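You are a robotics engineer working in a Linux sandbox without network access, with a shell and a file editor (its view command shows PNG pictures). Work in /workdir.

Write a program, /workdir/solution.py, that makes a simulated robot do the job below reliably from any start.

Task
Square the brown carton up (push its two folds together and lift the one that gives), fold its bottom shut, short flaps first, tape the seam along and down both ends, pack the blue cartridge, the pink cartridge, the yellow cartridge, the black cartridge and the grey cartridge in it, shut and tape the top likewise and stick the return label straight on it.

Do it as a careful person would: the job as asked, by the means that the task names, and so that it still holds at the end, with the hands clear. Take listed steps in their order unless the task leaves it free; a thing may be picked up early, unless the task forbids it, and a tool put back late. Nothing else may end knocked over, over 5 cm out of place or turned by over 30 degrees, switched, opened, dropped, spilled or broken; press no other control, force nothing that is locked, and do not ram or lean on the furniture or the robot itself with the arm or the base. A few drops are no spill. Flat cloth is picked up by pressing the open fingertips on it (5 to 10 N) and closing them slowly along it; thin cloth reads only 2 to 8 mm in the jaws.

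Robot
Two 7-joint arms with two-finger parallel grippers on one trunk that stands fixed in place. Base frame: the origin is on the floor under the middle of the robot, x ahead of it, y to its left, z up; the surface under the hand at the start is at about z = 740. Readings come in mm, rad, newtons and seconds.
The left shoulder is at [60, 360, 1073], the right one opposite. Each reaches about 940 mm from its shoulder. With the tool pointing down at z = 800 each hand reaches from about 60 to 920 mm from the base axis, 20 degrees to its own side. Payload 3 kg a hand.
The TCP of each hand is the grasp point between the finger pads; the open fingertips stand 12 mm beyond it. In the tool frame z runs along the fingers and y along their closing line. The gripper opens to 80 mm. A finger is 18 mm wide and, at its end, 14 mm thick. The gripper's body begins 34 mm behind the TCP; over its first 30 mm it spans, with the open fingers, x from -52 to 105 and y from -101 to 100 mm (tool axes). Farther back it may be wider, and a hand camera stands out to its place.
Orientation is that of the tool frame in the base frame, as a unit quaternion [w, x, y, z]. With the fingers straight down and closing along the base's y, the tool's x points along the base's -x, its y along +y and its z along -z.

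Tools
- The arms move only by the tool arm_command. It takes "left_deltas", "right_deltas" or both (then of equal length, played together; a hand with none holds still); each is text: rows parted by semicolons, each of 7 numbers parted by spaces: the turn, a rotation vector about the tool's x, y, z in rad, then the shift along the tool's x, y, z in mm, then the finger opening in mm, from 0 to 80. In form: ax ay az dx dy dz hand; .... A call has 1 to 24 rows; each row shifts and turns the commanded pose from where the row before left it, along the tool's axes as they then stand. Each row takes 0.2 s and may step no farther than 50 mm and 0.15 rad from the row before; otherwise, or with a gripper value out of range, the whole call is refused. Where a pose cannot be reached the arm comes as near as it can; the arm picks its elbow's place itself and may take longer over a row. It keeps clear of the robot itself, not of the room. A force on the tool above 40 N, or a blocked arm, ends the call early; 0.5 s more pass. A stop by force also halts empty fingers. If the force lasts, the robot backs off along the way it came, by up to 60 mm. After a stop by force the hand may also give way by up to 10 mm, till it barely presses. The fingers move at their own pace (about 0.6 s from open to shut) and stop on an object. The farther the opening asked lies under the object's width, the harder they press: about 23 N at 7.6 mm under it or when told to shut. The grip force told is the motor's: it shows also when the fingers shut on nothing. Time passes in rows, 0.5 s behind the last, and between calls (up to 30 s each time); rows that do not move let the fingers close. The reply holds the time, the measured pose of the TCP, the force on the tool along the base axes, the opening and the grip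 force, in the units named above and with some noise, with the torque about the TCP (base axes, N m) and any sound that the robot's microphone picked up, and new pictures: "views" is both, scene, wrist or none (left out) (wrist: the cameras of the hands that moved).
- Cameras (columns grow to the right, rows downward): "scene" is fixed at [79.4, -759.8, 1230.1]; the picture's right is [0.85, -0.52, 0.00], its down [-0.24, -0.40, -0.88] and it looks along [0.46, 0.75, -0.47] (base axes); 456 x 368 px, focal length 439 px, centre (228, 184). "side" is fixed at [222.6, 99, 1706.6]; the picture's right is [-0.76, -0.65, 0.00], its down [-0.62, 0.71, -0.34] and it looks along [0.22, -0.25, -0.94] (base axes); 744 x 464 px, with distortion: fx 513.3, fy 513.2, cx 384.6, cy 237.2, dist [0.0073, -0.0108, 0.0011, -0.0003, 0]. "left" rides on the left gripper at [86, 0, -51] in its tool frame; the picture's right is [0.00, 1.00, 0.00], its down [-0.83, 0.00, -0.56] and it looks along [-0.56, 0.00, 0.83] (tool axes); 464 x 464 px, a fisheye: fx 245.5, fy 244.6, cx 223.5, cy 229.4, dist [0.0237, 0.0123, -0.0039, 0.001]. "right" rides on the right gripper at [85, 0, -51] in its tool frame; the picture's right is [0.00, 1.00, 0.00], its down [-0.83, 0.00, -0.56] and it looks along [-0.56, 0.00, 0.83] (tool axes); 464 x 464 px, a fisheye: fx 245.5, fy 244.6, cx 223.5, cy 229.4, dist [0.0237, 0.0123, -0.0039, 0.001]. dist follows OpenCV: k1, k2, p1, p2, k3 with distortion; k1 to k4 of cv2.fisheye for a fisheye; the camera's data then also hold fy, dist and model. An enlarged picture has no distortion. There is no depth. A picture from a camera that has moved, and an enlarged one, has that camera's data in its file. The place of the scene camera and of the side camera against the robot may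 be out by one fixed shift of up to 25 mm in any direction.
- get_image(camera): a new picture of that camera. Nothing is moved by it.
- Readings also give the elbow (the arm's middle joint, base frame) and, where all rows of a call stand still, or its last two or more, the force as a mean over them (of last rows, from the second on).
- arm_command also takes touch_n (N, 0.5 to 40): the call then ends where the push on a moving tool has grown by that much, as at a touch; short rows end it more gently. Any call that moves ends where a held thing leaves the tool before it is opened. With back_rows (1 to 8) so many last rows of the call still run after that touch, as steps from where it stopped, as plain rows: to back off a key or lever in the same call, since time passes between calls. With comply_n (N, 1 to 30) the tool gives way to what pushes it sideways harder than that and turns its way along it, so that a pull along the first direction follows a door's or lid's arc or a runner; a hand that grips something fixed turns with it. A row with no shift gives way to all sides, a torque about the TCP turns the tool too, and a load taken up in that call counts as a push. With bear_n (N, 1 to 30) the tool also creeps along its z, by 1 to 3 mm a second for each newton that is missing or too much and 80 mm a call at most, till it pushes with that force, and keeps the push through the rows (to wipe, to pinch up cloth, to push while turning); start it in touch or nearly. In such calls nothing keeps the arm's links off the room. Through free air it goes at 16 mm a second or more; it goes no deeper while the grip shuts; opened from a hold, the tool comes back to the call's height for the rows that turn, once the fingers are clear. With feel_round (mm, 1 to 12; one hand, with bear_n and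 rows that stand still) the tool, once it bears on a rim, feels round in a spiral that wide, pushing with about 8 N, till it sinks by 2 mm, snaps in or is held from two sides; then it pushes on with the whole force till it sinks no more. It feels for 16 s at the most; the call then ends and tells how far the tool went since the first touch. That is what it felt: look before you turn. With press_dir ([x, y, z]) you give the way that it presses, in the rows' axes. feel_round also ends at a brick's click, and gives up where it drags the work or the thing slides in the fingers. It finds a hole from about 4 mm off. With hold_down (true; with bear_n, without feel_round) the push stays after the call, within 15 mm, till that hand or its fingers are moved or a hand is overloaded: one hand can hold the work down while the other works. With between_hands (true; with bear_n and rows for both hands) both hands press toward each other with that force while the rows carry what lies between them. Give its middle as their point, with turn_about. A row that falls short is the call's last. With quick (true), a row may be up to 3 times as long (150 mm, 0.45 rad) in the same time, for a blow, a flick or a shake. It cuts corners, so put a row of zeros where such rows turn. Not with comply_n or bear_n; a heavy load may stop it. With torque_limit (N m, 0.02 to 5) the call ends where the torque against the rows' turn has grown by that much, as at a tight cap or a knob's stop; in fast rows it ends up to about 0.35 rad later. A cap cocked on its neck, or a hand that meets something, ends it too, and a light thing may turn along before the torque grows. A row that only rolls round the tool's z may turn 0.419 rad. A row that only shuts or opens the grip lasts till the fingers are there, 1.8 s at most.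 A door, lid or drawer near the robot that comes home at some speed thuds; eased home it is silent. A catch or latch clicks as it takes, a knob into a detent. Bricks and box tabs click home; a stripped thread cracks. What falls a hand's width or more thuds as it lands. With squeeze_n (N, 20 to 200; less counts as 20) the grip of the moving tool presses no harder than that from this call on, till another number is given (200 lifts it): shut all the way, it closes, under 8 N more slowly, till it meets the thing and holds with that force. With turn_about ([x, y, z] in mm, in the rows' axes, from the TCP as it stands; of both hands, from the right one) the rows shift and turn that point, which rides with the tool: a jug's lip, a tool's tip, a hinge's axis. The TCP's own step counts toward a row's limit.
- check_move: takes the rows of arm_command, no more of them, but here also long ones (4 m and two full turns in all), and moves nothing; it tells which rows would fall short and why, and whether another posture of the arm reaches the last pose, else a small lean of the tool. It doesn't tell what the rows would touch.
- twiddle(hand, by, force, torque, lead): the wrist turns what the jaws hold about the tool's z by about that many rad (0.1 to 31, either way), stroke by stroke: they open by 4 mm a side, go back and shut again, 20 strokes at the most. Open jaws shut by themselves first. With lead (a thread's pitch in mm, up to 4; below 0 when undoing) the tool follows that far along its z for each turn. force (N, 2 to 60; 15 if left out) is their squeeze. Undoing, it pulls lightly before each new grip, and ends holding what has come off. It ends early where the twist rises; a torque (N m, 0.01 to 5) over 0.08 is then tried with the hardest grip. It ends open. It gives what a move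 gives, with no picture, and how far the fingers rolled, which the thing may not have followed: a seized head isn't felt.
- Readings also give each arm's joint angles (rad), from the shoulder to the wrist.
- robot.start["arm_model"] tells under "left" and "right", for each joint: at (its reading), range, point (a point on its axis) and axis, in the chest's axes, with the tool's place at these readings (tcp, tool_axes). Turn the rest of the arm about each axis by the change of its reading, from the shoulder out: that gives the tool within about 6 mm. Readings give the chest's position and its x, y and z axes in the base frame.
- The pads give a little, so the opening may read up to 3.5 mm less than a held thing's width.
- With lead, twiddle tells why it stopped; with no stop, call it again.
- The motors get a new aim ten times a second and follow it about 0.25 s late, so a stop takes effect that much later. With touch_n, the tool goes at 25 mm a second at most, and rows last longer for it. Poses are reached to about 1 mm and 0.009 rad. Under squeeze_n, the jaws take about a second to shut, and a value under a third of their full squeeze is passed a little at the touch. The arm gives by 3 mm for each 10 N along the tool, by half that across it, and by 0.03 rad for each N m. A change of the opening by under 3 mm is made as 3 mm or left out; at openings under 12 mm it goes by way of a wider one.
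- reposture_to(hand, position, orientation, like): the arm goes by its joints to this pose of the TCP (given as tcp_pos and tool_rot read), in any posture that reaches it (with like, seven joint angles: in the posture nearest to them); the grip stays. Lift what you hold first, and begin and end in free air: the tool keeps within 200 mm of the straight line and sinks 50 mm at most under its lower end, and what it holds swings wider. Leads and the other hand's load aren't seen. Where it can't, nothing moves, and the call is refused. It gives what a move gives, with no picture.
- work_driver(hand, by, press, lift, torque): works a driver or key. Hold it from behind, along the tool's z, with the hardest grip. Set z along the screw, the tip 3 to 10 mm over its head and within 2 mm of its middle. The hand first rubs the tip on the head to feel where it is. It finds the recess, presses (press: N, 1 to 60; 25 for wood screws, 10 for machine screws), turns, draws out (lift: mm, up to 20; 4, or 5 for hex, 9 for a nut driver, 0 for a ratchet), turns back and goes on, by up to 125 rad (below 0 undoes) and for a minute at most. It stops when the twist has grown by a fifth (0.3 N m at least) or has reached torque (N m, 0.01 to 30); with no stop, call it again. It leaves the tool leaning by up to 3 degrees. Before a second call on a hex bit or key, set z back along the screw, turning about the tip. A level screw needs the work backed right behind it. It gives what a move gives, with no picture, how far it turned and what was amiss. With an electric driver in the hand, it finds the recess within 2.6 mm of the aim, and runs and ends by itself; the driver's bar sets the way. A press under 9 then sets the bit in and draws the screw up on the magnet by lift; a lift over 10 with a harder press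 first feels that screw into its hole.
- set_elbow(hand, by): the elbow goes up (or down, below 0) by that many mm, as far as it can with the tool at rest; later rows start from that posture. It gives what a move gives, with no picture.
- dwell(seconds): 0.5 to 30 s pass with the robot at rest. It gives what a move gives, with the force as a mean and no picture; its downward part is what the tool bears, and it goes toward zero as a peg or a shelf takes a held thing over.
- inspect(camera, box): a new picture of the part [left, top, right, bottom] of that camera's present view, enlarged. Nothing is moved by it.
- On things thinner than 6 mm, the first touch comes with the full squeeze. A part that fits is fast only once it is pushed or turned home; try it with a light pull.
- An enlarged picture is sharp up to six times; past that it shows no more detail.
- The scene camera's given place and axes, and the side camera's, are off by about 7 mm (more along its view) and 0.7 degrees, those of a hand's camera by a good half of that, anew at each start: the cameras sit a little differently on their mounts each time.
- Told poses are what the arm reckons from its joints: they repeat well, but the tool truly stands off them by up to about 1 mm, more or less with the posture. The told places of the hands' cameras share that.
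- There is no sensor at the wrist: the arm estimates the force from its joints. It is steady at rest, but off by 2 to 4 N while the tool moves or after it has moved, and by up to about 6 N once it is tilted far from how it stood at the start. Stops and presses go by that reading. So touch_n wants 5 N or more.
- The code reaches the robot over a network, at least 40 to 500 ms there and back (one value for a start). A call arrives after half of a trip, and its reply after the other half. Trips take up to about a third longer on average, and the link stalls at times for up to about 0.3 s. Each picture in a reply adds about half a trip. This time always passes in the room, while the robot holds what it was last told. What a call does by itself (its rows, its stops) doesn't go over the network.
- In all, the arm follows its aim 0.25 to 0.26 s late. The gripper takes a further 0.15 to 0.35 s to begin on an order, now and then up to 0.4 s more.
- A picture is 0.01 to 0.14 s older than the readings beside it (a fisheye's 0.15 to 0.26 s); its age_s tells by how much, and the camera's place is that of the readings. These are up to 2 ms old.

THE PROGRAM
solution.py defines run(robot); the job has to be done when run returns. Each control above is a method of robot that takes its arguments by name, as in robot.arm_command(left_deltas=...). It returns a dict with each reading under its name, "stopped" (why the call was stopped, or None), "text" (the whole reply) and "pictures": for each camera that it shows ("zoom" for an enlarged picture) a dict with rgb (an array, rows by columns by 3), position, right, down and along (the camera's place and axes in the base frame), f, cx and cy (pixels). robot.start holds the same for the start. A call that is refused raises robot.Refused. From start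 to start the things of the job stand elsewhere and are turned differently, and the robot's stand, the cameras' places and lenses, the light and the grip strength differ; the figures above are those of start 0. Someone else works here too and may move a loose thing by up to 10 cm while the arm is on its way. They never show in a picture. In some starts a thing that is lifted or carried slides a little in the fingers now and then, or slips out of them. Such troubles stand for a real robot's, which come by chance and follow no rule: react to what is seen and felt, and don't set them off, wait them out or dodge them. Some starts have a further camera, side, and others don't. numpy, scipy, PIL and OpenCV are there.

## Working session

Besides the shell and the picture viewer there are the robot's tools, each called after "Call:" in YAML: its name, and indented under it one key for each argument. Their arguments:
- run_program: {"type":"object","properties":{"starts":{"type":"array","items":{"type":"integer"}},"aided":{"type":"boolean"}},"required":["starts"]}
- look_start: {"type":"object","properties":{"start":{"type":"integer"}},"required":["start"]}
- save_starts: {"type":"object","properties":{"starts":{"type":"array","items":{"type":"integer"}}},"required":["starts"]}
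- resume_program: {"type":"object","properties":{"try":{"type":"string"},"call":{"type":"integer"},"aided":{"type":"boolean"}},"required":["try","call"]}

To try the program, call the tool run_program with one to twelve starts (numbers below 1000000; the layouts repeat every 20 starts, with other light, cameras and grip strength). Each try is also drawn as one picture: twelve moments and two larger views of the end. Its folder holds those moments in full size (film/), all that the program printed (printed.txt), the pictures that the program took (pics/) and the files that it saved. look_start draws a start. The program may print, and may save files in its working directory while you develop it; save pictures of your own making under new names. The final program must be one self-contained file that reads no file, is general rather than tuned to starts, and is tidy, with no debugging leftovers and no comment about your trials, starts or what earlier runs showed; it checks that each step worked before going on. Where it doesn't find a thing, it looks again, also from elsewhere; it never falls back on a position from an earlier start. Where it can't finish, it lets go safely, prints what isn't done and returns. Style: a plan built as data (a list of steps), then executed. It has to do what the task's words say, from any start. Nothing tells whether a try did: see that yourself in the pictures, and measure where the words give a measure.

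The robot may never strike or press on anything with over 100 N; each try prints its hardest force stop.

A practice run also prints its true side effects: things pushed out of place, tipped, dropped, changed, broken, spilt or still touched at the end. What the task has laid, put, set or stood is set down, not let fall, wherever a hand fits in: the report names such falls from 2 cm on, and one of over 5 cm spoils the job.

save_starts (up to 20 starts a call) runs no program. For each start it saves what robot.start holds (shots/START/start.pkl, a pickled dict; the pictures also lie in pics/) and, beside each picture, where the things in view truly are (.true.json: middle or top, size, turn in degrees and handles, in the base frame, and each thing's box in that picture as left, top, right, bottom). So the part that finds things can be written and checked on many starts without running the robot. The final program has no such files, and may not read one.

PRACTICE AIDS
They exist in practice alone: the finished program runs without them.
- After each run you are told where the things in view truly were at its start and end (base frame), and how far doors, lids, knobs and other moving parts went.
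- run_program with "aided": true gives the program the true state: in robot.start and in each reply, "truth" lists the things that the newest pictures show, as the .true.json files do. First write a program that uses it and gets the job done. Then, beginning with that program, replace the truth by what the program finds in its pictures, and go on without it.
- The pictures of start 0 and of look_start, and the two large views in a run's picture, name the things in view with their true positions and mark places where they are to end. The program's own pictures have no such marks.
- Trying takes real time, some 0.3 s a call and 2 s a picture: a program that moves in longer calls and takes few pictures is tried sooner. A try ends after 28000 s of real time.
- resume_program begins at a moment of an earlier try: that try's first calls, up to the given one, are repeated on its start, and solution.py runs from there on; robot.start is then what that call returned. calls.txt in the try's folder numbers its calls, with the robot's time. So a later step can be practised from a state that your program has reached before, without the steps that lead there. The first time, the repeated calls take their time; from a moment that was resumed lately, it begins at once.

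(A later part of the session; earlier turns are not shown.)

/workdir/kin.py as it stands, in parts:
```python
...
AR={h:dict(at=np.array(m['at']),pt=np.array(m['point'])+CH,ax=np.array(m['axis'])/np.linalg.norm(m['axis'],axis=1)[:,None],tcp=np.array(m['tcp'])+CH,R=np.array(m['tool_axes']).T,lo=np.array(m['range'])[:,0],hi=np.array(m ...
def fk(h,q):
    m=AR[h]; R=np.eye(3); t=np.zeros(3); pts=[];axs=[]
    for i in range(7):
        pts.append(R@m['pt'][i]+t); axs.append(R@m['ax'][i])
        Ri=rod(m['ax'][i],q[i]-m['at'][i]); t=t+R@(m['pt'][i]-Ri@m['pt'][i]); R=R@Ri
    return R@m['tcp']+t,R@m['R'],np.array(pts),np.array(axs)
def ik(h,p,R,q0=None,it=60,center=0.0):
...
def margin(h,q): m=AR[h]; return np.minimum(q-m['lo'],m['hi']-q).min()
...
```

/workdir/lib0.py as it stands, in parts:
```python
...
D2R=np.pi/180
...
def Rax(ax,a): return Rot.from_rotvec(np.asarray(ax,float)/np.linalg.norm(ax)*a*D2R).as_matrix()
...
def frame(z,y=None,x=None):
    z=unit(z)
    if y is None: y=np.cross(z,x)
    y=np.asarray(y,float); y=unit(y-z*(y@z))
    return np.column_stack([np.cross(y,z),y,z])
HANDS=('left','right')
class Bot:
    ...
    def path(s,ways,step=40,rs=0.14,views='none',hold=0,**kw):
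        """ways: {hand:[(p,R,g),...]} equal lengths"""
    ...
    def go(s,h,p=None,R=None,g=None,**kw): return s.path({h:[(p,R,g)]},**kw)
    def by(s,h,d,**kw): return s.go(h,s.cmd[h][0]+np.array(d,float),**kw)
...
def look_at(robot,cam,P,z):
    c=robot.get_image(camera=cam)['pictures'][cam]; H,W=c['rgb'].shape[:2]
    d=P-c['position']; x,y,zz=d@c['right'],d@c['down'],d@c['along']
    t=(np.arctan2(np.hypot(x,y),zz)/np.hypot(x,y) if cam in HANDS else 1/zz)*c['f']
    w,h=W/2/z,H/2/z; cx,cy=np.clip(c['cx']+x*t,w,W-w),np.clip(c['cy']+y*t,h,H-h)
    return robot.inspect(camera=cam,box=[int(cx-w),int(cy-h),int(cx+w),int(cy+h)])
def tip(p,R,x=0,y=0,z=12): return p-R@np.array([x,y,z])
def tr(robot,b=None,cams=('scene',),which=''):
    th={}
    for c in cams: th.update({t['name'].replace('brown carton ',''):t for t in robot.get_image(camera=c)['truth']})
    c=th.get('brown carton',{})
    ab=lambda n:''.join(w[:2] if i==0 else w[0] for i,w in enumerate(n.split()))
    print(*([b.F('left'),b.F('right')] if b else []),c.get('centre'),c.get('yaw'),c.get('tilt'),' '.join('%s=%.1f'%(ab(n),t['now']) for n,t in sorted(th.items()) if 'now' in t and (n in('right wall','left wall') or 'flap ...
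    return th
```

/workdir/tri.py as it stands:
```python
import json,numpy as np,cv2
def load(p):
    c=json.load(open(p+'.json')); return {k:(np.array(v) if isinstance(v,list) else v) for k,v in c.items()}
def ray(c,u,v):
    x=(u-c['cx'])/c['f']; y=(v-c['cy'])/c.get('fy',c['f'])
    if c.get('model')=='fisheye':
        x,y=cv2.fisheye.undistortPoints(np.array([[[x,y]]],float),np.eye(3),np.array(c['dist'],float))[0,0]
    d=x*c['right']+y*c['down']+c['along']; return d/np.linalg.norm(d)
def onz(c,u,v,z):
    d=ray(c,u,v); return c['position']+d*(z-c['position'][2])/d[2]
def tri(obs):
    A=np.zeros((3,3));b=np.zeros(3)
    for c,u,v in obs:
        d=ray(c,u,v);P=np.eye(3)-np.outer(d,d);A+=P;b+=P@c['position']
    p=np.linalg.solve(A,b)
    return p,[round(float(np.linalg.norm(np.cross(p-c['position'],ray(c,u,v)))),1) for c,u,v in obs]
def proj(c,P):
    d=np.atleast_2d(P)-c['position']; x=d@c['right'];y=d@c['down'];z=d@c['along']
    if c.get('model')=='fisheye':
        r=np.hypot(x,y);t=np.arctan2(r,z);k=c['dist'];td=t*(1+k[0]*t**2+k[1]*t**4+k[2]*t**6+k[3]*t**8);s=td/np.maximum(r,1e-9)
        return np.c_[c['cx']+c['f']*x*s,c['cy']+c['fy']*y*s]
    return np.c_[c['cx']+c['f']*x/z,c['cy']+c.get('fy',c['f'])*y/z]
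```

View /workdir/v/m.png

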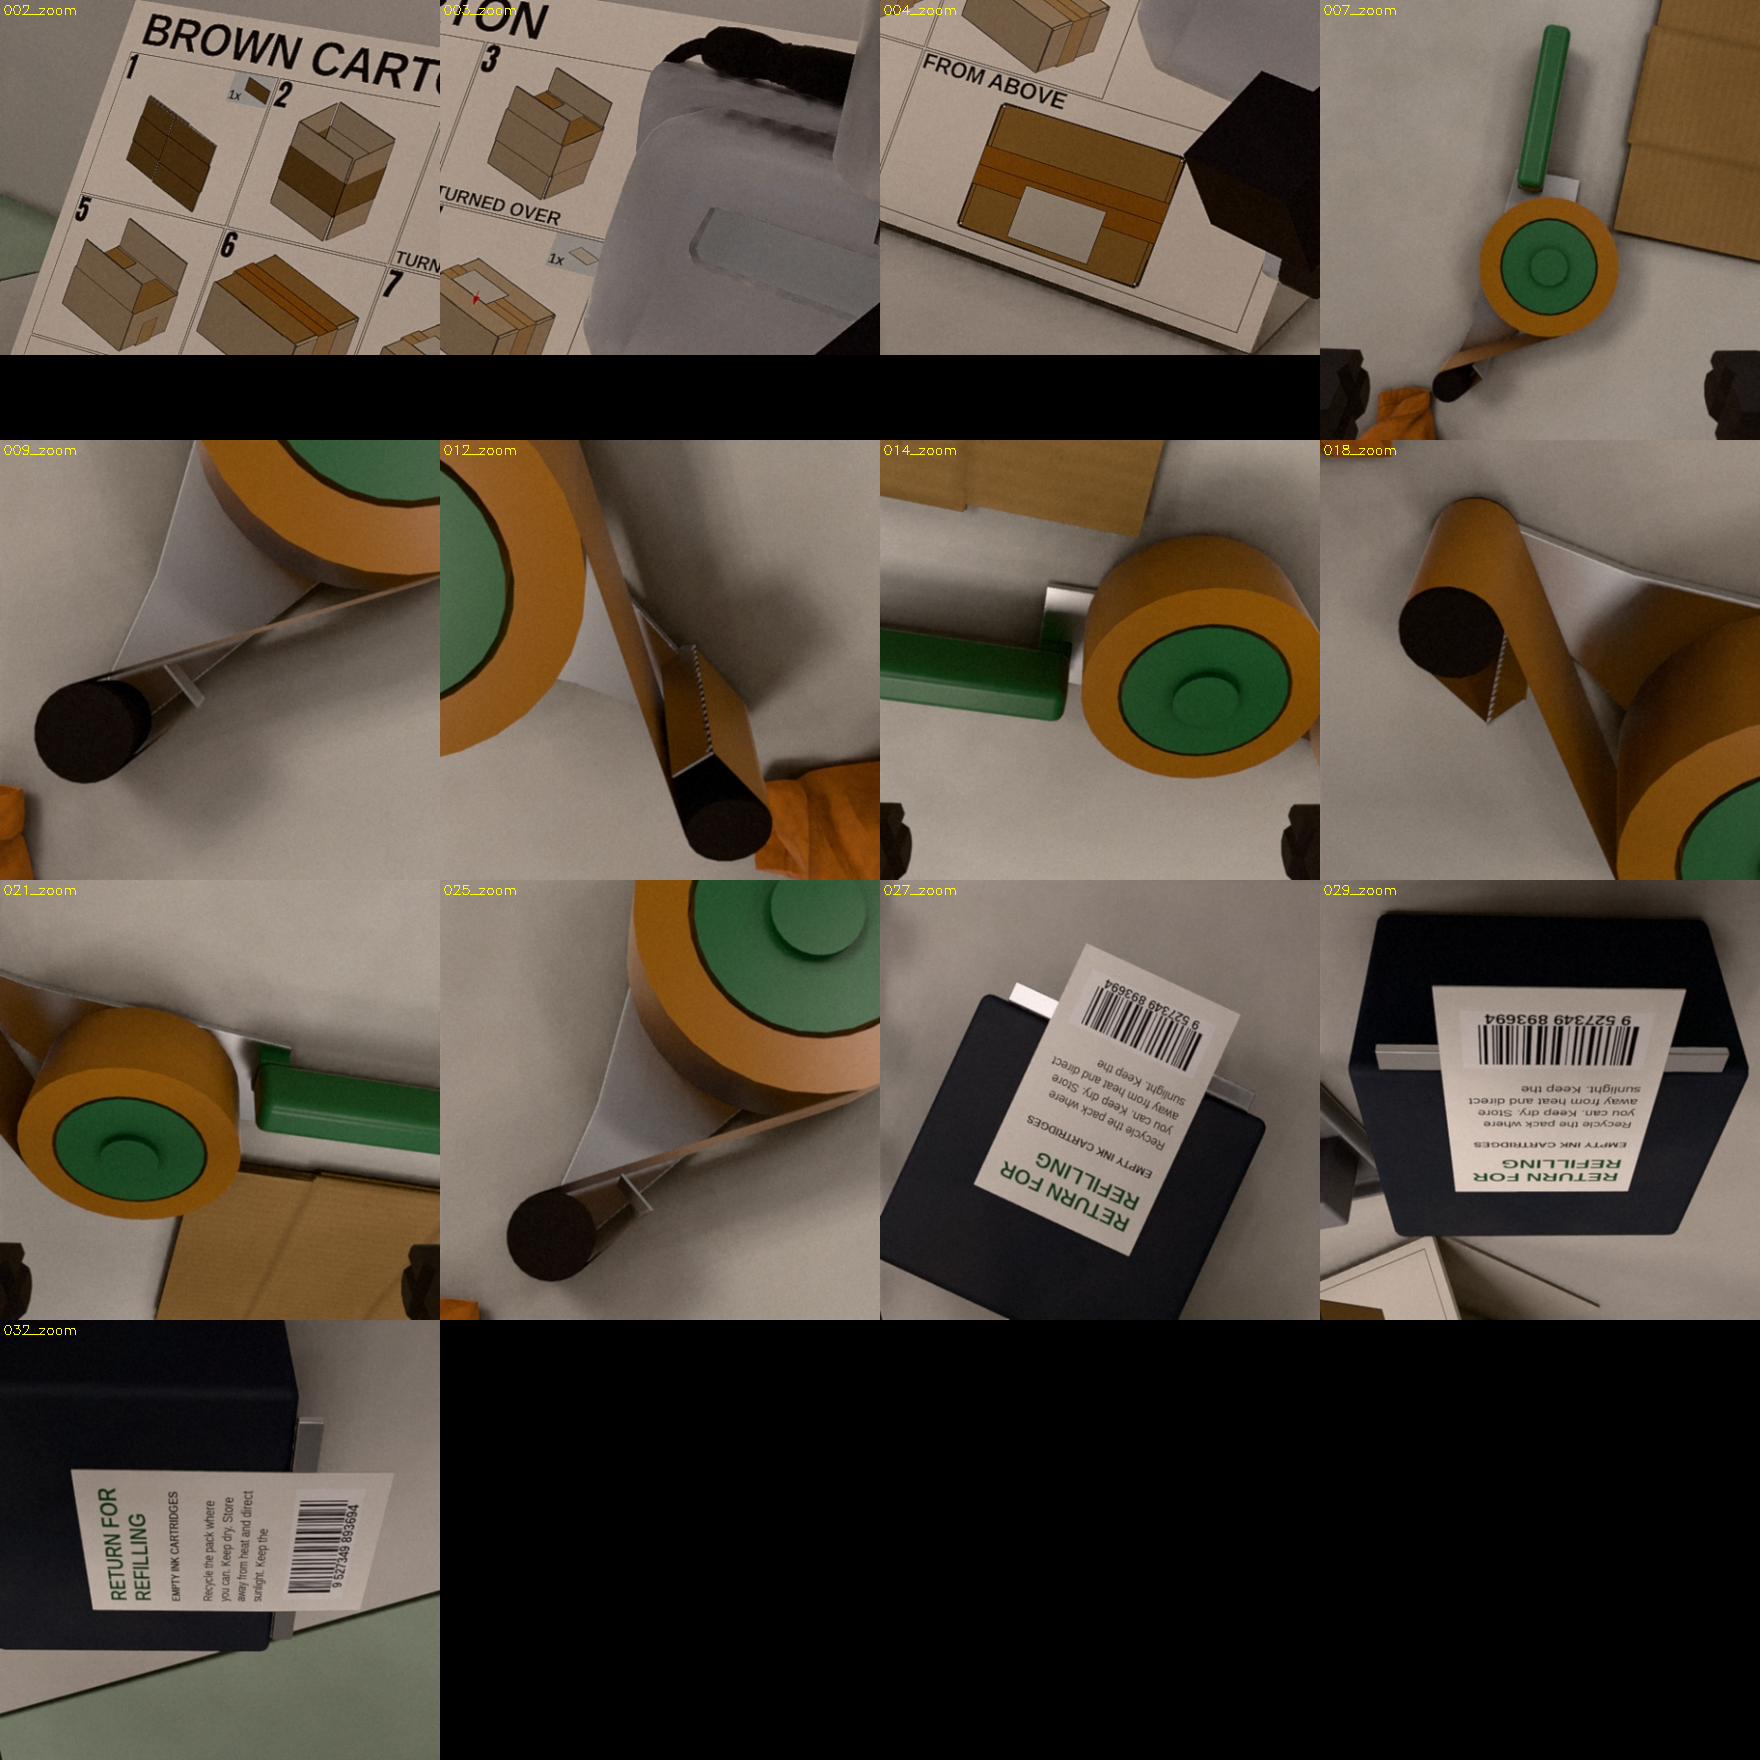

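```bash
cd /workdir
cat > k2.py <<'E'
import sys; sys.path.insert(0,'/workdir')
exec(open('/workdir/lib0.py').read())
from kin import *
from scipy.spatial.transform import Slerp
np.set_printoptions(precision=2)
def follow(h,q,poses,n=12,show=True):
    worst=9; 
    for (p0,R0),(p1,R1) in zip(poses[:-1],poses[1:]):
        sl=Slerp([0,1],Rot.from_matrix([R0,R1]))
        for t in np.linspace(0,1,n)[1:]:
            q,e=ik(h,p0+(p1-p0)*t,sl(t).as_matrix(),q,center=.3,it=30)
            worst=min(worst,margin(h,q) if e<3e-3 else -e)
        if show: print('   ',p1.round(),q,round(worst,2),fk(h,q)[2][3].round(),fk(h,q)[2][5].round())
    return q,worst
if __name__=='__main__':
  for psi,C in ((-11,[435.5,-202,921.]),(20,[480,-202,921.]),(45,[480,-202,921.])):
    print('psi',psi); C=np.array(C)
    zt=np.array([np.cos(psi*D2R),np.sin(psi*D2R),0]); d=np.cross(Z,zt)
    def G(roller,lean):
        R=Rax(np.cross(Z,d),lean)@frame(zt,x=Z); return roller-R@np.array([-183,-34,-2.]),R
    a=np.array([np.cos(-10*D2R),np.sin(-10*D2R),0])
    g=(np.array([421.6,-520,767])+42*a,frame(-Z,x=-a))
    m=AR['right']
    follow('right',m['at'],[(m['tcp'],m['R']),g,(g[0]+Z*300,g[1]),G(C-d*126-Z*45,45),G(C-d*113+Z*12,45),G(C+d*113+Z*12,45),G(C+d*126-Z*55,45),G(C+d*126-Z*55,30)])
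E
python3 k2.py
```

```text
psi -11
    [ 463. -527.  767.] [-0.22  0.39 -0.12  2.56  0.24  0.2  -0.39] 0.41 [ 248. -413. 1335.] [ 389. -480.  974.]
    [ 463. -527. 1067.] [-0.08 -0.34 -0.3   2.43 -0.12  1.04 -0.13] 0.41 [  26. -382. 1397.] [ 379. -501. 1274.]
    [ 434. -223. 1029.] [-0.61 -1.71  1.87  2.7   2.84 -0.    1.41] -0.03 [-148. -117. 1006.] [ 244. -113.  978.]
    [ 436. -210. 1086.] [-0.63 -1.63  1.7   2.7   2.62  0.    1.45] -0.03 [-146. -109. 1043.] [ 246. -102. 1032.]
    [ 479.   12. 1086.] [-0.99 -1.3   1.81  1.94  2.42 -0.56  1.4 ] -0.03 [ -44.  -58. 1139.] [ 290.  122. 1036.]
    [ 482.   25. 1019.] [-1.02 -1.48  1.84  1.84  2.64 -0.56  1.34] -0.03 [ -37.  -48. 1079.] [293. 137. 973.]
    [ 473.  -18. 1041.] [-0.93 -1.43  1.83  2.05  2.5  -0.47  1.74] -0.03 [ -64.  -59. 1095.] [283.  88. 986.]
psi 20
    [ 463. -527.  767.] [-0.22  0.39 -0.12  2.56  0.24  0.2  -0.39] 0.41 [ 248. -413. 1335.] [ 389. -480.  974.]
    [ 463. -527. 1067.] [-0.08 -0.34 -0.3   2.43 -0.12  1.04 -0.13] 0.41 [  26. -382. 1397.] [ 379. -501. 1274.]
    [ 489. -221. 1029.] [ 1.49 -1.23 -1.62  2.89  2.84  0.82 -1.86] -0.17 [ 117. -665. 1174.] [ 320. -353. 1049.]
    [ 484. -208. 1086.] [-0.9  -0.94  1.38  2.93  2.84  0.85  0.28] -0.61 [ -29. -117. 1273.] [ 285. -260. 1085.]
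    [ 407.    4. 1086.] [-0.49 -1.71  1.61  2.48  2.82  0.19  1.24] -0.61 [-177. -141. 1026.] [ 186.    8. 1048.]
    [ 403.   16. 1019.] [-0.48 -1.71  1.74  2.41  2.84  0.09  1.3 ] -0.61 [-178. -143. 1016.] [176.  26. 995.]
    [ 418.  -25. 1041.] [-0.48 -1.71  1.69  2.53  2.84  0.22  1.52] -0.61 [-179. -144. 1020.] [ 191.  -14. 1021.]
psi 45
    [ 463. -527.  767.] [-0.22  0.39 -0.12  2.56  0.24  0.2  -0.39] 0.41 [ 248. -413. 1335.] [ 389. -480.  974.]
    [ 463. -527. 1067.] [-0.08 -0.34 -0.3   2.43 -0.12  1.04 -0.13] 0.41 [  26. -382. 1397.] [ 379. -501. 1274.]
    [ 496. -215. 1029.] [ 0.6  -0.29 -0.54  2.84  2.32  1.07 -0.51] 0.2 [  67. -407. 1396.] [ 333. -344. 1114.]
    [ 487. -206. 1086.] [ 1.06 -0.7  -0.92  2.79  2.34  0.63 -0.69] 0.2 [  38. -536. 1347.] [ 335. -347. 1174.]
    [ 327.  -46. 1086.] [-0.04 -1.71  1.54  2.96  2.84  0.66  1.1 ] -0.23 [-250. -265. 1032.] [ 115. -131. 1086.]
    [ 318.  -37. 1019.] [ 0.04 -1.71  1.73  2.92  2.84  0.52  1.26] -0.23 [-254. -291. 1016.] [  95. -113. 1038.]
    [ 348.  -68. 1041.] [-0.08 -1.71  1.61  3.    2.84  0.74  1.4 ] -0.23 [-245. -252. 1026.] [ 131. -147. 1071.]
```

```bash
cd /workdir; cat bev.py; python3 - <<'E'
import json,glob,numpy as np
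for s in range(20):
    th={}
    for f in glob.glob(f'shots/{s}/pics/*.true.json'):
        d=json.load(open(f)); 
        for t in (d if isinstance(d,list) else d['things']): th[t['name']]=t
    c=th['brown carton']; a=np.radians(c['yaw']); u=np.array([np.cos(a),np.sin(a)]); w=np.array([-u[1],u[0]]); O=np.array(c['centre'][:2])
    g=lambda n:(th[n]['centre'][:2],th[n]['yaw']) if n in th else None
    print(s,c['centre'][:2],c['yaw'],'Lfold',(O-110*u).round(),'Rfold',(O+260*u).round(),'|',g('blue cartridge'),g('grey cartridge'),'| lab',g('return label'),[n for n in th if 'carton' not in n and 'cartridge' not in n and 'label' not in n])
E
```

```text
import numpy as np,cv2,json,sys
from tri import *
def bev(files,x0=150,x1=1100,y0=-850,y1=450,s=2.5,z=740):
    xs=np.arange(x1,x0,-s); ys=np.arange(y1,y0,-s)
    X,Y=np.meshgrid(xs,ys,indexing='ij'); P=np.c_[X.ravel(),Y.ravel(),np.full(X.size,z)]
    out=np.zeros((*X.shape,3),np.uint8)
    for f in files:
        c=load(f); im=cv2.imread(f+'.png'); uv=proj(c,P).reshape(*X.shape,2).astype(np.float32)
        ok=((P-c['position'])@c['along']>0).reshape(X.shape)&(uv[...,0]>0)&(uv[...,1]>0)&(uv[...,0]<im.shape[1]-1)&(uv[...,1]<im.shape[0]-1)
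        if c.get('model')=='fisheye': ok&=(uv[...,1]<380)&(np.hypot(uv[...,0]-c['cx'],uv[...,1]-c['cy'])<235)
        w=cv2.remap(im,uv[...,0],uv[...,1],1); out[ok]=w[ok]
    for x in range(200,x1,200): cv2.line(out,(0,int((x1-x)/s)),(out.shape[1],int((x1-x)/s)),(255,255,0),1); cv2.putText(out,str(x),(0,int((x1-x)/s)-2),0,.35,(0,255,255))
    for y in range(-800,y1,200): cv2.line(out,(int((y1-y)/s),0),(int((y1-y)/s),out.shape[0]),(255,255,0),1)
    return out
if __name__=='__main__':
    ims=[]
    for s in range(20):
        o=bev(['shots/%d/pics/000_%s'%(s,c) for c in ('scene','left','right','side')],s=3.3); cv2.putText(o,str(s),(30,20),0,.7,(0,0,255),2); ims.append(o)
    cv2.imwrite('v/bev.png',np.vstack([np.hstack(ims[i:i+4]) for i in range(0,20,4)]))
0 [444.0, -182.0] -102.0 Lfold [467. -74.] Rfold [ 390. -436.] | ([345.0, 84.0], -92.0) ([568.0, 69.0], -96.0) | lab ([496.0, 255.0], -115.0) []
1 [486.0, -236.0] -95.0 Lfold [ 496. -126.] Rfold [ 463. -495.] | ([367.0, -19.0], -90.0) ([590.0, -29.0], -94.0) | lab ([462.0, 137.0], -78.0) []
2 [537.0, -194.0] -105.0 Lfold [565. -88.] Rfold [ 470. -445.] | ([393.0, 29.0], -92.0) ([616.0, 14.0], -96.0) | lab ([484.0, 176.0], -82.0) []
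3 [650.0, -215.0] -105.0 Lfold [ 678. -109.] Rfold [ 583. -466.] | ([564.0, 48.0], -90.0) ([788.0, 40.0], -94.0) | lab ([646.0, 187.0], -84.0) []
4 [569.0, -168.0] -92.0 Lfold [573. -58.] Rfold [ 560. -428.] | ([461.0, 77.0], -91.0) ([684.0, 67.0], -95.0) | lab ([536.0, 235.0], -96.0) []
5 [534.0, -313.0] -93.0 Lfold [ 540. -203.] Rfold [ 520. -573.] | ([394.0, -69.0], -87.0) ([618.0, -66.0], -91.0) | lab ([452.0, 94.0], -101.0) []
6 [520.0, -194.0] -80.0 Lfold [501. -86.] Rfold [ 565. -450.] | ([448.0, 23.0], -93.0) ([671.0, 5.0], -97.0) | lab ([557.0, 213.0], -114.0) []
7 [558.0, -221.0] -83.0 Lfold [ 545. -112.] Rfold [ 590. -479.] | ([457.0, 18.0], -92.0) ([681.0, 3.0], -96.0) | lab ([565.0, 171.0], -87.0) []
8 [465.0, -238.0] -118.0 Lfold [ 517. -141.] Rfold [ 343. -468.] | ([440.0, -8.0], -87.0) ([664.0, -3.0], -91.0) | lab ([408.0, 146.0], -94.0) []
9 [512.0, -173.0] -76.0 Lfold [485. -66.] Rfold [ 575. -425.] | ([439.0, 30.0], -87.0) ([663.0, 35.0], -91.0) | lab ([482.0, 180.0], -81.0) []
10 [413.0, -208.0] -76.0 Lfold [ 386. -101.] Rfold [ 476. -460.] | ([320.0, 30.0], -93.0) ([543.0, 12.0], -97.0) | lab ([404.0, 202.0], -100.0) []
11 [449.0, -223.0] -69.0 Lfold [ 410. -120.] Rfold [ 542. -466.] | ([376.0, -25.0], -85.0) ([599.0, -15.0], -89.0) | lab ([458.0, 146.0], -95.0) []
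12 [436.0, -182.0] -87.0 Lfold [430. -72.] Rfold [ 450. -442.] | ([389.0, 5.0], -86.0) ([613.0, 15.0], -90.0) | lab ([470.0, 183.0], -79.0) []
13 [446.0, -76.0] -75.0 Lfold [418.  30.] Rfold [ 513. -327.] | ([353.0, 143.0], -93.0) ([576.0, 125.0], -97.0) | lab ([417.0, 284.0], -84.0) []
14 [538.0, -163.0] -88.0 Lfold [534. -53.] Rfold [ 547. -423.] | ([462.0, 34.0], -87.0) ([686.0, 37.0], -91.0) | lab ([570.0, 178.0], -71.0) []
15 [461.0, -229.0] -107.0 Lfold [ 493. -124.] Rfold [ 385. -478.] | ([343.0, -17.0], -88.0) ([567.0, -17.0], -92.0) | lab ([408.0, 129.0], -82.0) []
16 [679.0, -208.0] -97.0 Lfold [692. -99.] Rfold [ 647. -466.] | ([549.0, 44.0], -94.0) ([772.0, 22.0], -98.0) | lab ([620.0, 195.0], -99.0) []
17 [551.0, -167.0] -103.0 Lfold [576. -60.] Rfold [ 493. -420.] | ([482.0, 30.0], -83.0) ([705.0, 50.0], -87.0) | lab ([532.0, 188.0], -90.0) []
18 [514.0, -165.0] -112.0 Lfold [555. -63.] Rfold [ 417. -406.] | ([570.0, 42.0], 90.0) ([346.0, 50.0], 86.0) | lab ([513.0, 210.0], -74.0) []
19 [475.0, -150.0] -109.0 Lfold [511. -46.] Rfold [ 390. -396.] | ([345.0, 84.0], -92.0) ([568.0, 68.0], -96.0) | lab ([422.0, 231.0], -95.0) []
```

View /workdir/v/bev.png

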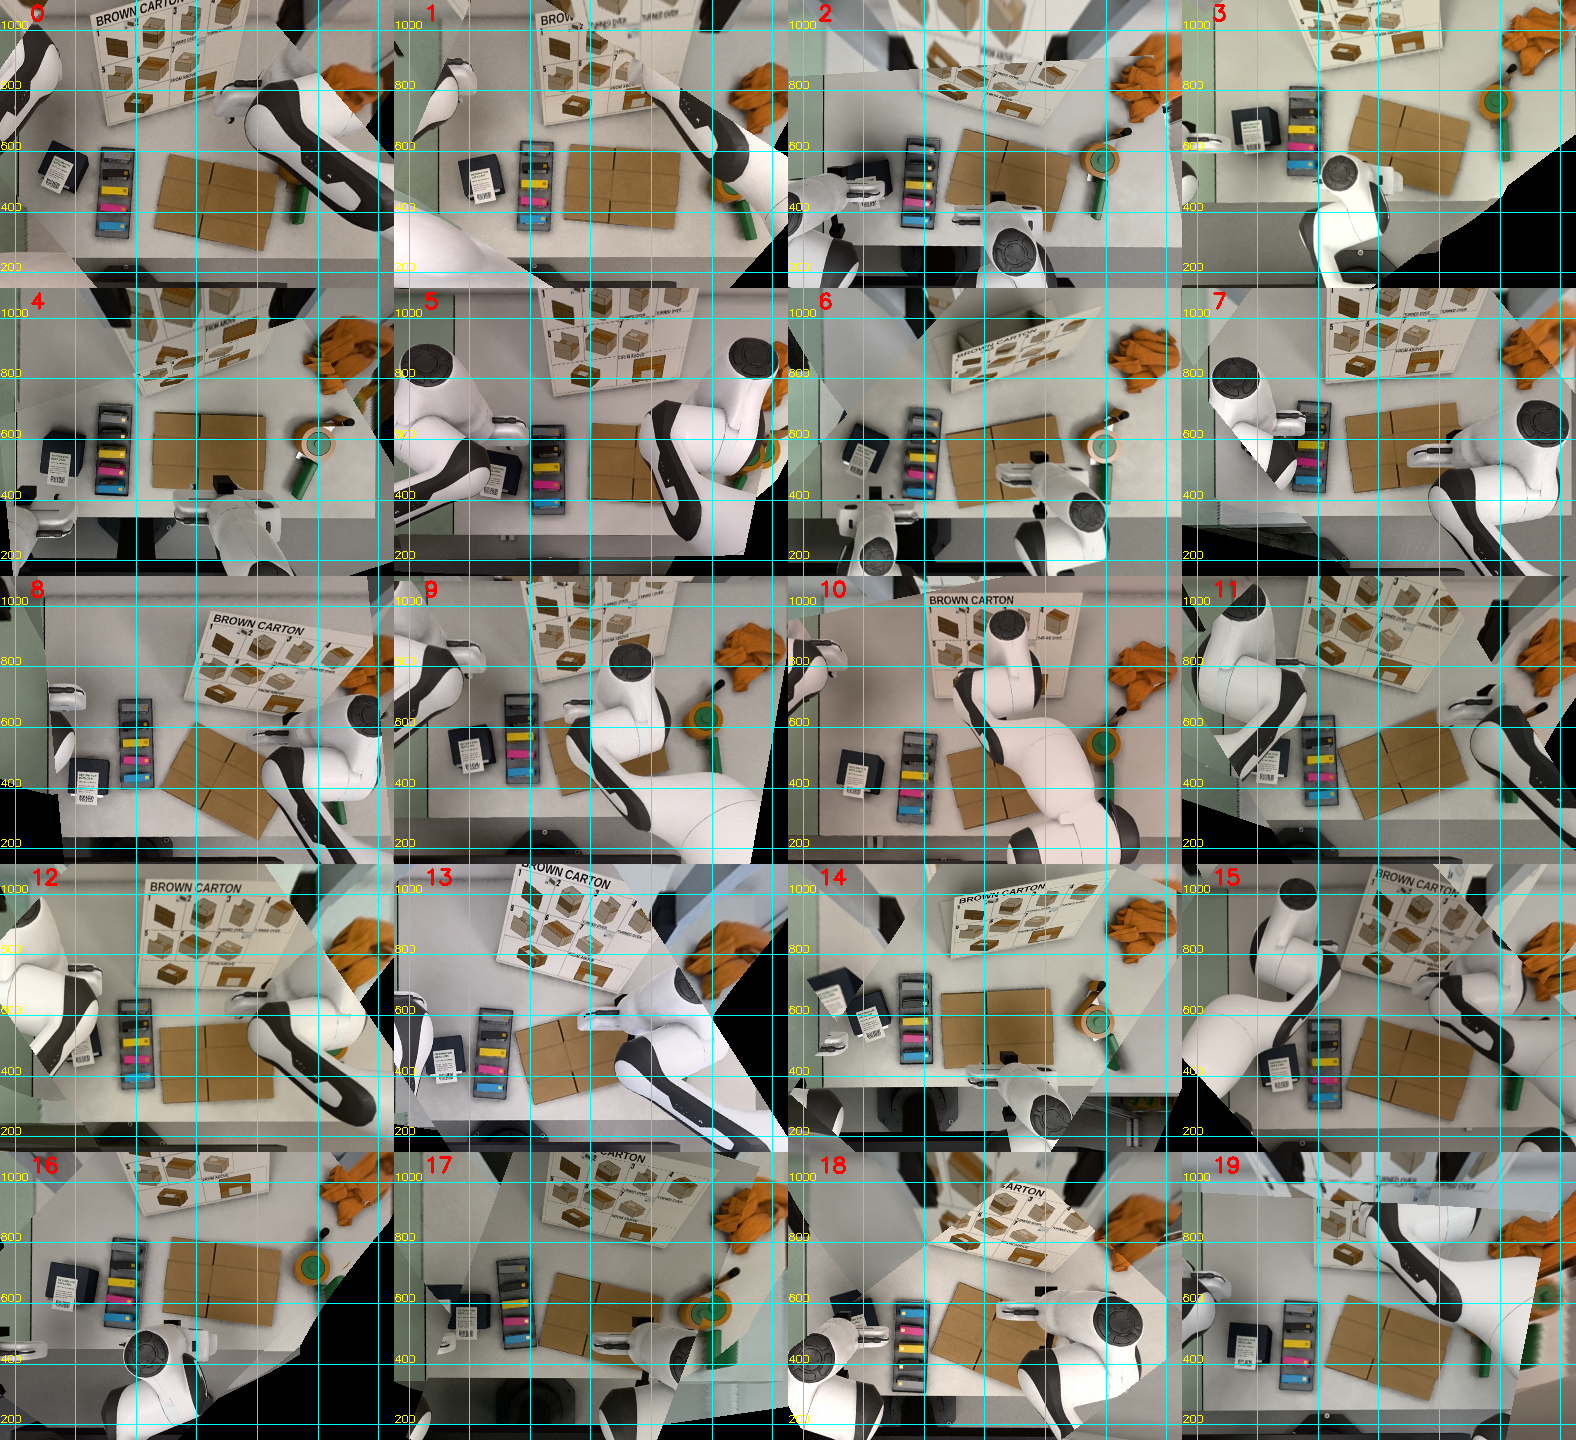

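```bash
cd /workdir; cat > /tmp/k4.py <<'E'
import sys; sys.path.insert(0,'/workdir')
from k2 import *
for psi,C in ((110,[480,-180,921.]),(95,[480,-180,921.]),(110,[480,-180,849.]),(110,[620,-180,849.]),(110,[480,-290,849.])):
    print('psi',psi,C); C=np.array(C)
    zt=np.array([np.cos(psi*D2R),np.sin(psi*D2R),0]); d=np.cross(Z,zt)
    def G(roller,lean):
        R=Rax(np.cross(Z,d),lean)@frame(zt,x=Z); return roller-R@np.array([-183,-34,-2.]),R
    a=np.array([np.cos(-10*D2R),np.sin(-10*D2R),0])
    g=(np.array([421.6,-520,767])+42*a,frame(-Z,x=-a))
    m=AR['right']
    follow('right',m['at'],[(m['tcp'],m['R']),g,(g[0]+Z*300,g[1]),G(C-d*126-Z*45,45),G(C-d*113+Z*12,45),G(C+d*113+Z*12,45),G(C+d*126-Z*55,45),G(C+d*126-Z*55,30)])
    m=AR['left']
    for sx in (1,-1):
      R=frame(-Z*np.cos(.7)-d*np.sin(.7),x=sx*d)
      follow('left',m['at'],[(m['tcp'],m['R']),(C+d*100+Z*10,R)])
E
python3 /tmp/k4.py
```

```text
psi 110 [480, -180, 921.0]
    [ 463. -527.  767.] [-0.22  0.39 -0.12  2.56  0.24  0.2  -0.39] 0.41 [ 248. -413. 1335.] [ 389. -480.  974.]
    [ 463. -527. 1067.] [-0.08 -0.34 -0.3   2.43 -0.12  1.04 -0.13] 0.41 [  26. -382. 1397.] [ 379. -501. 1274.]
    [ 499. -171. 1029.] [ 0.14  0.27 -0.2   2.22  1.28  1.85 -0.18] 0.41 [ 224. -353. 1355.] [ 523. -383. 1102.]
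    [ 486. -176. 1086.] [ 0.09  0.13 -0.16  2.26  1.27  1.87 -0.08] 0.41 [ 181. -363. 1376.] [ 504. -390. 1153.]
    [ 274. -253. 1086.] [-0.23 -0.43 -0.18  2.85  0.93  1.98 -0.18] 0.19 [   1. -362. 1394.] [ 298. -464. 1159.]
    [ 262. -257. 1019.] [-0.65 -0.24  0.25  2.87  0.9   1.94 -0.44] 0.17 [  75. -345. 1399.] [ 305. -462. 1102.]
    [ 303. -242. 1041.] [-0.85 -0.24  0.54  2.77  1.02  2.01 -0.11] 0.17 [  87. -327. 1397.] [ 340. -449. 1122.]
    [ 386. -214.  931.] [ 1.96  0.74 -0.89  1.81 -0.21  0.82  1.71] 0.22 [  24.  103. 1272.] [ 240. -175. 1097.]
    [ 386. -214.  931.] [ 0.78  0.59  0.51  1.74 -1.09  1.2  -0.97] 0.92 [ 198.  166. 1296.] [ 272. -179. 1121.]
psi 95 [480, -180, 921.0]
    [ 463. -527.  767.] [-0.22  0.39 -0.12  2.56  0.24  0.2  -0.39] 0.41 [ 248. -413. 1335.] [ 389. -480.  974.]
    [ 463. -527. 1067.] [-0.08 -0.34 -0.3   2.43 -0.12  1.04 -0.13] 0.41 [  26. -382. 1397.] [ 379. -501. 1274.]
    [ 500. -176. 1029.] [ 0.18  0.15 -0.25  2.4   1.46  1.69 -0.2 ] 0.41 [ 187. -358. 1374.] [ 470. -387. 1103.]
    [ 487. -177. 1086.] [ 0.16 -0.02 -0.23  2.45  1.45  1.67 -0.08] 0.41 [ 136. -367. 1390.] [ 449. -388. 1153.]
    [ 262. -197. 1086.] [-1.55 -1.48  1.09  3.02  1.55  3.1  -0.32] -0.11 [ 126.  -47. 1139.] [ 250. -419. 1165.]
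    [ 249. -198. 1019.] [-1.57 -1.5   1.4   3.02  1.48  3.1  -0.7 ] -0.11 [ 142.  -46. 1108.] [ 269. -417. 1105.]
    [ 292. -194. 1041.] [-1.13 -0.75  0.94  3.01  1.51  2.28 -0.05] -0.28 [  43. -168. 1337.] [ 270. -404. 1120.]
    [ 380. -189.  931.] [ 1.54  0.42 -0.41  2.01 -0.84  0.7   1.91] 0.17 [ 100.  164. 1331.] [ 263. -116. 1108.]
    [ 380. -189.  931.] [ 0.7   0.45  0.52  1.97 -1.2   0.95 -1.07] 0.84 [ 188.  200. 1327.] [ 273. -121. 1117.]
psi 110 [480, -180, 849.0]
    [ 463. -527.  767.] [-0.22  0.39 -0.12  2.56  0.24  0.2  -0.39] 0.41 [ 248. -413. 1335.] [ 389. -480.  974.]
    [ 463. -527. 1067.] [-0.08 -0.34 -0.3   2.43 -0.12  1.04 -0.13] 0.41 [  26. -382. 1397.] [ 379. -501. 1274.]
    [ 499. -171.  957.] [ 0.1   0.44 -0.15  2.18  1.26  1.81 -0.31] 0.41 [ 268. -351. 1325.] [ 532. -379. 1036.]
    [ 486. -176. 1014.] [ 0.02  0.27 -0.08  2.25  1.24  1.82 -0.22] 0.41 [ 225. -363. 1355.] [ 513. -386. 1089.]
    [ 274. -253. 1014.] [-0.19 -0.19 -0.18  2.85  0.9   1.85 -0.39] 0.19 [  77. -379. 1399.] [ 313. -459. 1096.]
    [ 262. -257.  947.] [-0.27  0.05 -0.09  2.84  0.88  1.74 -0.59] 0.19 [ 152. -393. 1385.] [ 317. -457. 1034.]
    [ 303. -242.  969.] [-0.19  0.03 -0.1   2.76  0.97  1.78 -0.24] 0.19 [ 149. -385. 1386.] [ 350. -445. 1054.]
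    [ 386. -214.  859.] [ 2.1   1.08 -1.06  1.8   0.27  0.74  1.48] 0.3 [ -27.   66. 1186.] [ 225. -180. 1012.]
    [ 386. -214.  859.] [ 0.83  0.71  0.44  1.72 -1.16  1.14 -0.88] 0.9 [ 210.  143. 1265.] [ 278. -181. 1053.]
psi 110 [620, -180, 849.0]
    [ 463. -527.  767.] [-0.22  0.39 -0.12  2.56  0.24  0.2  -0.39] 0.41 [ 248. -413. 1335.] [ 389. -480.  974.]
    [ 463. -527. 1067.] [-0.08 -0.34 -0.3   2.43 -0.12  1.04 -0.13] 0.41 [  26. -382. 1397.] [ 379. -501. 1274.]
    [ 639. -171.  957.] [-0.03  0.74 -0.01  1.65  1.28  1.84 -0.08] 0.41 [ 335. -370. 1250.] [ 656. -385. 1024.]
    [ 626. -176. 1014.] [-0.2   0.61  0.18  1.74  1.21  1.79 -0.01] 0.41 [ 306. -395. 1285.] [ 639. -391. 1077.]
    [ 414. -253. 1014.] [-0.39  0.14  0.14  2.44  1.03  1.86 -0.3 ] 0.41 [ 181. -398. 1374.] [ 447. -461. 1092.]
    [ 402. -257.  947.] [-0.37  0.3   0.11  2.44  0.99  1.77 -0.43] 0.41 [ 223. -413. 1351.] [ 444. -462. 1030.]
    [ 443. -242.  969.] [-0.32  0.31  0.11  2.34  1.05  1.8  -0.08] 0.41 [ 228. -406. 1349.] [ 478. -450. 1049.]
    [ 526. -214.  859.] [ 1.74  1.16 -0.98  1.51  0.26  0.72  1.36] 0.57 [  77.   45. 1157.] [ 358. -184. 1005.]
    [ 526. -214.  859.] [ 0.78  0.85  0.31  1.44 -1.14  1.05 -1.11] 0.88 [ 247.  138. 1222.] [ 402. -175. 1042.]
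psi 110 [480, -290, 849.0]
    [ 463. -527.  767.] [-0.22  0.39 -0.12  2.56  0.24  0.2  -0.39] 0.41 [ 248. -413. 1335.] [ 389. -480.  974.]
    [ 463. -527. 1067.] [-0.08 -0.34 -0.3   2.43 -0.12  1.04 -0.13] 0.41 [  26. -382. 1397.] [ 379. -501. 1274.]
    [ 499. -281.  957.] [-0.04  0.48 -0.25  2.11  1.09  1.96 -0.35] 0.41 [ 277. -388. 1316.] [ 535. -488. 1037.]
    [ 486. -286. 1014.] [-0.12  0.33 -0.18  2.17  1.06  1.98 -0.26] 0.41 [ 235. -396. 1346.] [ 516. -495. 1091.]
    [ 274. -363. 1014.] [-0.31 -0.04 -0.36  2.66  0.61  2.   -0.49] 0.38 [ 113. -407. 1392.] [ 321. -566. 1099.]
    [ 262. -367.  947.] [-0.26  0.17 -0.4   2.65  0.6   1.88 -0.66] 0.37 [ 177. -425. 1371.] [ 322. -565. 1035.]
    [ 303. -352.  969.] [-0.13  0.15 -0.45  2.59  0.7   1.93 -0.32] 0.37 [ 176. -411. 1374.] [ 356. -553. 1056.]
    [ 386. -324.  859.] [ 1.85  1.26 -0.98  1.2   0.26  1.04  1.56] 0.46 [  39.   38. 1125.] [ 230. -287. 1017.]
    [ 386. -324.  859.] [ 1.05  1.02  0.37  1.14 -1.08  1.3  -1.06] 0.71 [ 188.   77. 1173.] [ 265. -286. 1045.]
```

```bash
cd /workdir
cat > exp13.py <<'E'
def hz(a): return np.array([np.cos(a*D2R),np.sin(a*D2R),0])
def run(robot):
    b=Bot(robot); b.grip={'left':80.,'right':80.}; b.verbose=False
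    def ends(C,yaw,gap,dz=0):
        u=hz(yaw); out={}
        for h,s in(('left',-1),('right',1)):
            R=frame(-Z*np.cos(.26)-s*u*np.sin(.26),x=s*u)
            out[h]=(tip(np.array(C)+s*u*(113.5+gap)+Z*(dz-30),R,-8,0,11),R,60)
        return out
    P=lambda *a:{h:[x[h] for x in a] for h in HANDS}
    C=np.array([435.5,-202,921.]); C2=np.array([480,-180,921.])
    b.path({'left':[(b.cmd['left'][0]+Z*110,)],'right':[(b.cmd['right'][0]+Z*110,)]})
    b.path(P(ends(C,-101,20,130),ends(C,-101,20)))
    b.path(P(ends(C,-101,-2.5)),step=5,hold=2); tr(robot,b,which='bottom')
    b.path(P(*[ends(C+(C2-C)*t,-101-59*t,-2.5) for t in np.linspace(0,1,12)[1:]]),hold=2); tr(robot,b,which='bottom')
    b.path(P(ends(C2,-160,20)),step=5); th=tr(robot,b,which='bottom')
    b.path(P(ends(C2,-160,30,150)))
    a=hz(-10); g=np.array([421.6,-520,767])+42*a
    b.go('right',g+Z*250,frame(-Z,x=-a),60)
    th=tr(robot,b,('scene','side'),which='bottom')
    for n,t in th.items():
        if 'cartr' not in n: print(n,{k:v for k,v in t.items() if k in('centre','pivot','now','yaw','top')})
E
cat lib0.py exp13.py > solution.py
```

```text
(no output)
```

Call:
resume_program:
  try: "026_start0"
  call: 123
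  aided: true

```text
start 0: the program ran to its end; ended at 280 s after 12 calls; force stops 0; side effects: none; picture: runs/027_start0/film.png
truly, at the start (base frame, mm): brown carton middle [444.0, -182.0, 742.0], turned -102.0 degrees; blue cartridge middle [345.0, 84.0, 764.0], turned -92.0 degrees; brown carton inside top [400.0, -173.0, 818.0], turned -102.0 degrees; pink cartridge middle [400.0, 80.0, 764.0], turned -97.0 degrees; yellow cartridge middle [456.0, 77.0, 764.0], turned -93.0 degrees; black cartridge middle [512.0, 73.0, 764.0], turned -91.0 degrees; grey cartridge middle [568.0, 69.0, 764.0], turned -96.0 degrees; return label middle [496.0, 255.0, 815.0], turned -115.0 degrees; label feeder middle [526.0, 241.0, 777.0], turned -115.0 degrees; brown carton left top flap middle [534.0, -165.0, 748.0], turned to 0.0 degrees (shut 90.0, open 0.0); brown carton front top flap middle [531.0, -200.0, 742.0], turned to 0.0 degrees (shut 90.0, open 0.0); brown carton left wall middle [451.0, -148.0, 748.0], turned to 2.0 degrees (shut 90.0, open 0.0); brown carton back top flap middle [501.0, -347.0, 751.0], turned to 0.0 degrees (shut 90.0, open 0.0); brown carton back wall middle [414.0, -329.0, 751.0], turned to 178.0 degrees (shut 90.0, open 0.0); brown carton right top flap middle [490.0, -381.0, 744.0], turned to -0.0 degrees (shut 90.0, open 0.0); brown carton left bottom flap middle [368.0, -131.0, 748.0], turned to 0.0 degrees (shut 90.0, open 0.0)
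truly, at the end (base frame, mm): brown carton middle [453.0, -107.0, 866.0], turned -160.0 degrees; blue cartridge middle [345.0, 84.0, 764.0], turned -92.0 degrees; brown carton inside top [480.0, -179.0, 911.0], turned -160.0 degrees; pink cartridge middle [400.0, 80.0, 764.0], turned -97.0 degrees; yellow cartridge middle [456.0, 77.0, 764.0], turned -93.0 degrees; black cartridge middle [512.0, 73.0, 764.0], turned -91.0 degrees; grey cartridge middle [568.0, 69.0, 764.0], turned -96.0 degrees; return label middle [496.0, 255.0, 815.0], turned -115.0 degrees; brown carton left bottom flap middle [548.0, -153.0, 916.0], turned to 86.4 degrees (shut 90.0, open 0.0); brown carton left wall middle [584.0, -140.0, 866.0], turned to 89.6 degrees (shut 90.0, open 0.0); brown carton back bottom flap middle [497.0, -228.0, 946.0], turned to 40.4 degrees (shut 90.0, open 0.0); brown carton front bottom flap middle [461.0, -131.0, 946.0], turned to 41.0 degrees (shut 90.0, open 0.0); brown carton back wall middle [506.0, -252.0, 866.0], turned to 90.4 degrees (shut 90.0, open 0.0); green tape gun middle [508.0, -518.0, 769.0], turned -10.0 degrees; brown carton right bottom flap middle [410.0, -205.0, 916.0], turned to 86.3 degrees (shut 90.0, open 0.0); brown carton left top flap middle [584.0, -140.0, 782.0], turned to 0.0 degrees (shut 90.0, open 0.0)
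truly, parts that move: brown carton left top flap turns from 90 (shut) to 0 (open) degrees: 0 at the start, 0 to 0 on the way, 0 at the end; brown carton front top flap turns from 90 (shut) to 0 (open) degrees: 0 at the start, 0 to 1 on the way, 1 at the end; brown carton left wall turns from 90 (shut) to 0 (open) degrees: 2 at the start, 2 to 89.8 on the way, 89.6 at the end; brown carton back top flap turns from 90 (shut) to 0 (open) degrees: 0 at the start, 0 to 0.9 on the way, 0.6 at the end; brown carton back wall turns from 90 (shut) to 0 (open) degrees: 178 at the start, 90.4 to 178 on the way, 90.4 at the end; brown carton right top flap turns from 90 (shut) to 0 (open) degrees: -0 at the start, -0 to -0 on the way, 0 at the end; brown carton left bottom flap turns from 90 (shut) to 0 (open) degrees: 0 at the start, 0 to 89.2 on the way, 86.4 at the end; brown carton right bottom flap turns from 90 (shut) to 0 (open) degrees: 84.7 at the start, 84.7 to 89.2 on the way, 86.3 at the end
[-0.4 12.8  0.8] [ -0.6 -10.9   0.3] [360.0, -187.0, 866.0] -101.0 90 babf=41.4 frbf=42.0 lebf=86.3 lew=89.8 ribf=86.3 riw=89.8
[5.9 4.3 0.8] [-6.6 -3.8  0.1] [453.0, -106.0, 867.0] -159.0 90 babf=40.4 frbf=41.0 lebf=87.0 lew=89.1 ribf=87.0 riw=89.1
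[-1.6  1.   0.5] [ 1.5 -0.5  0.2] [453.0, -107.0, 866.0] -160.0 90 babf=40.4 frbf=41.0 lebf=86.4 lew=89.6 ribf=86.3 riw=89.6
[-0.7  0.6  0.7] [ 0.3 -0.6  0. ] [453.0, -107.0, 866.0] -160.0 90 babf=40.4 frbf=41.0 lebf=86.4 lew=89.6 ribf=86.3
brown carton {'centre': [453.0, -107.0, 866.0], 'yaw': -160.0}
inside {'top': [480.0, -179.0, 911.0], 'yaw': -160.0}
return label {'centre': [496.0, 255.0, 815.0], 'yaw': -115.0}
left bottom flap {'centre': [548.0, -153.0, 916.0], 'pivot': [584.0, -140.0, 913.0], 'now': 86.4}
left wall {'centre': [584.0, -140.0, 866.0], 'pivot': [608.0, -211.0, 866.0], 'now': 89.6}
back bottom flap {'centre': [497.0, -228.0, 946.0], 'pivot': [506.0, -252.0, 917.0], 'now': 40.4}
front bottom flap {'centre': [461.0, -131.0, 946.0], 'pivot': [453.0, -107.0, 917.0], 'now': 41.0}
back wall {'centre': [506.0, -252.0, 866.0], 'pivot': [402.0, -288.0, 866.0], 'now': 90.4}
green tape gun {'centre': [508.0, -518.0, 769.0], 'yaw': -10.0}
right bottom flap {'centre': [410.0, -205.0, 916.0], 'pivot': [374.0, -218.0, 913.0], 'now': 86.3}
left top flap {'centre': [584.0, -140.0, 782.0], 'pivot': [584.0, -140.0, 820.0], 'now': 0.0}
```

```bash
cd /workdir; cat >> lib0.py <<'E'
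def hz(a): return np.array([np.cos(a*D2R),np.sin(a*D2R),0])
E
cat > exp14.py <<'E'
def run(robot):
    b=Bot(robot); b.grip={'left':60.,'right':60.}; b.verbose=False
    C=np.array([480,-179.5,921.]); d=hz(200); zt=hz(110)
    a=hz(-10); g=np.array([421.6,-520,767])+42*a
    b.go('right',g,step=25); b.go('right',g=0,hold=4); b.by('right',Z*40,step=10); b.by('right',Z*290)
    print('grip',b.last['right_grip_width'])
    RL=frame(-Z*np.cos(.7)-d*np.sin(.7),x=-d)
    def hold(al,dz=0):
        al*=D2R; return tip(C+d*95+Z*(56*np.cos(al)+3.5*np.sin(al)-4+dz),RL,-8,0,11),RL,min(80,2*(75-56*np.sin(al)+3.5*np.cos(al)))
    b.go('left',*hold(41,120)); b.go('left',*hold(41,10))
    b.path({'left':[hold(t) for t in range(41,91,4)]+[hold(90,-3)]},step=5,hold=3); tr(robot,b,which='bottom')
    def G(s,z,lean=45):
        R=Rax(np.cross(Z,d),lean)@frame(zt,x=Z); return C+d*s+Z*z-R@np.array([-183,-34,-2.]),R
    b.verbose=2
    b.go('right',*G(-150,80),hold=3)
    look_at(robot,'scene',C,2); look_at(robot,'side',C,2.5)
    b.go('right',*G(-140,-40),step=15,hold=3)
    for s in (-128,-125,-122): b.go('right',*G(s,-40),step=4,hold=3)
    robot.get_image(camera='left');robot.get_image(camera='right');look_at(robot,'side',C-d*100,4)
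    tr(robot,b,which='bottom')
E
cat lib0.py exp14.py > solution.py
```

```text
(no output)
```

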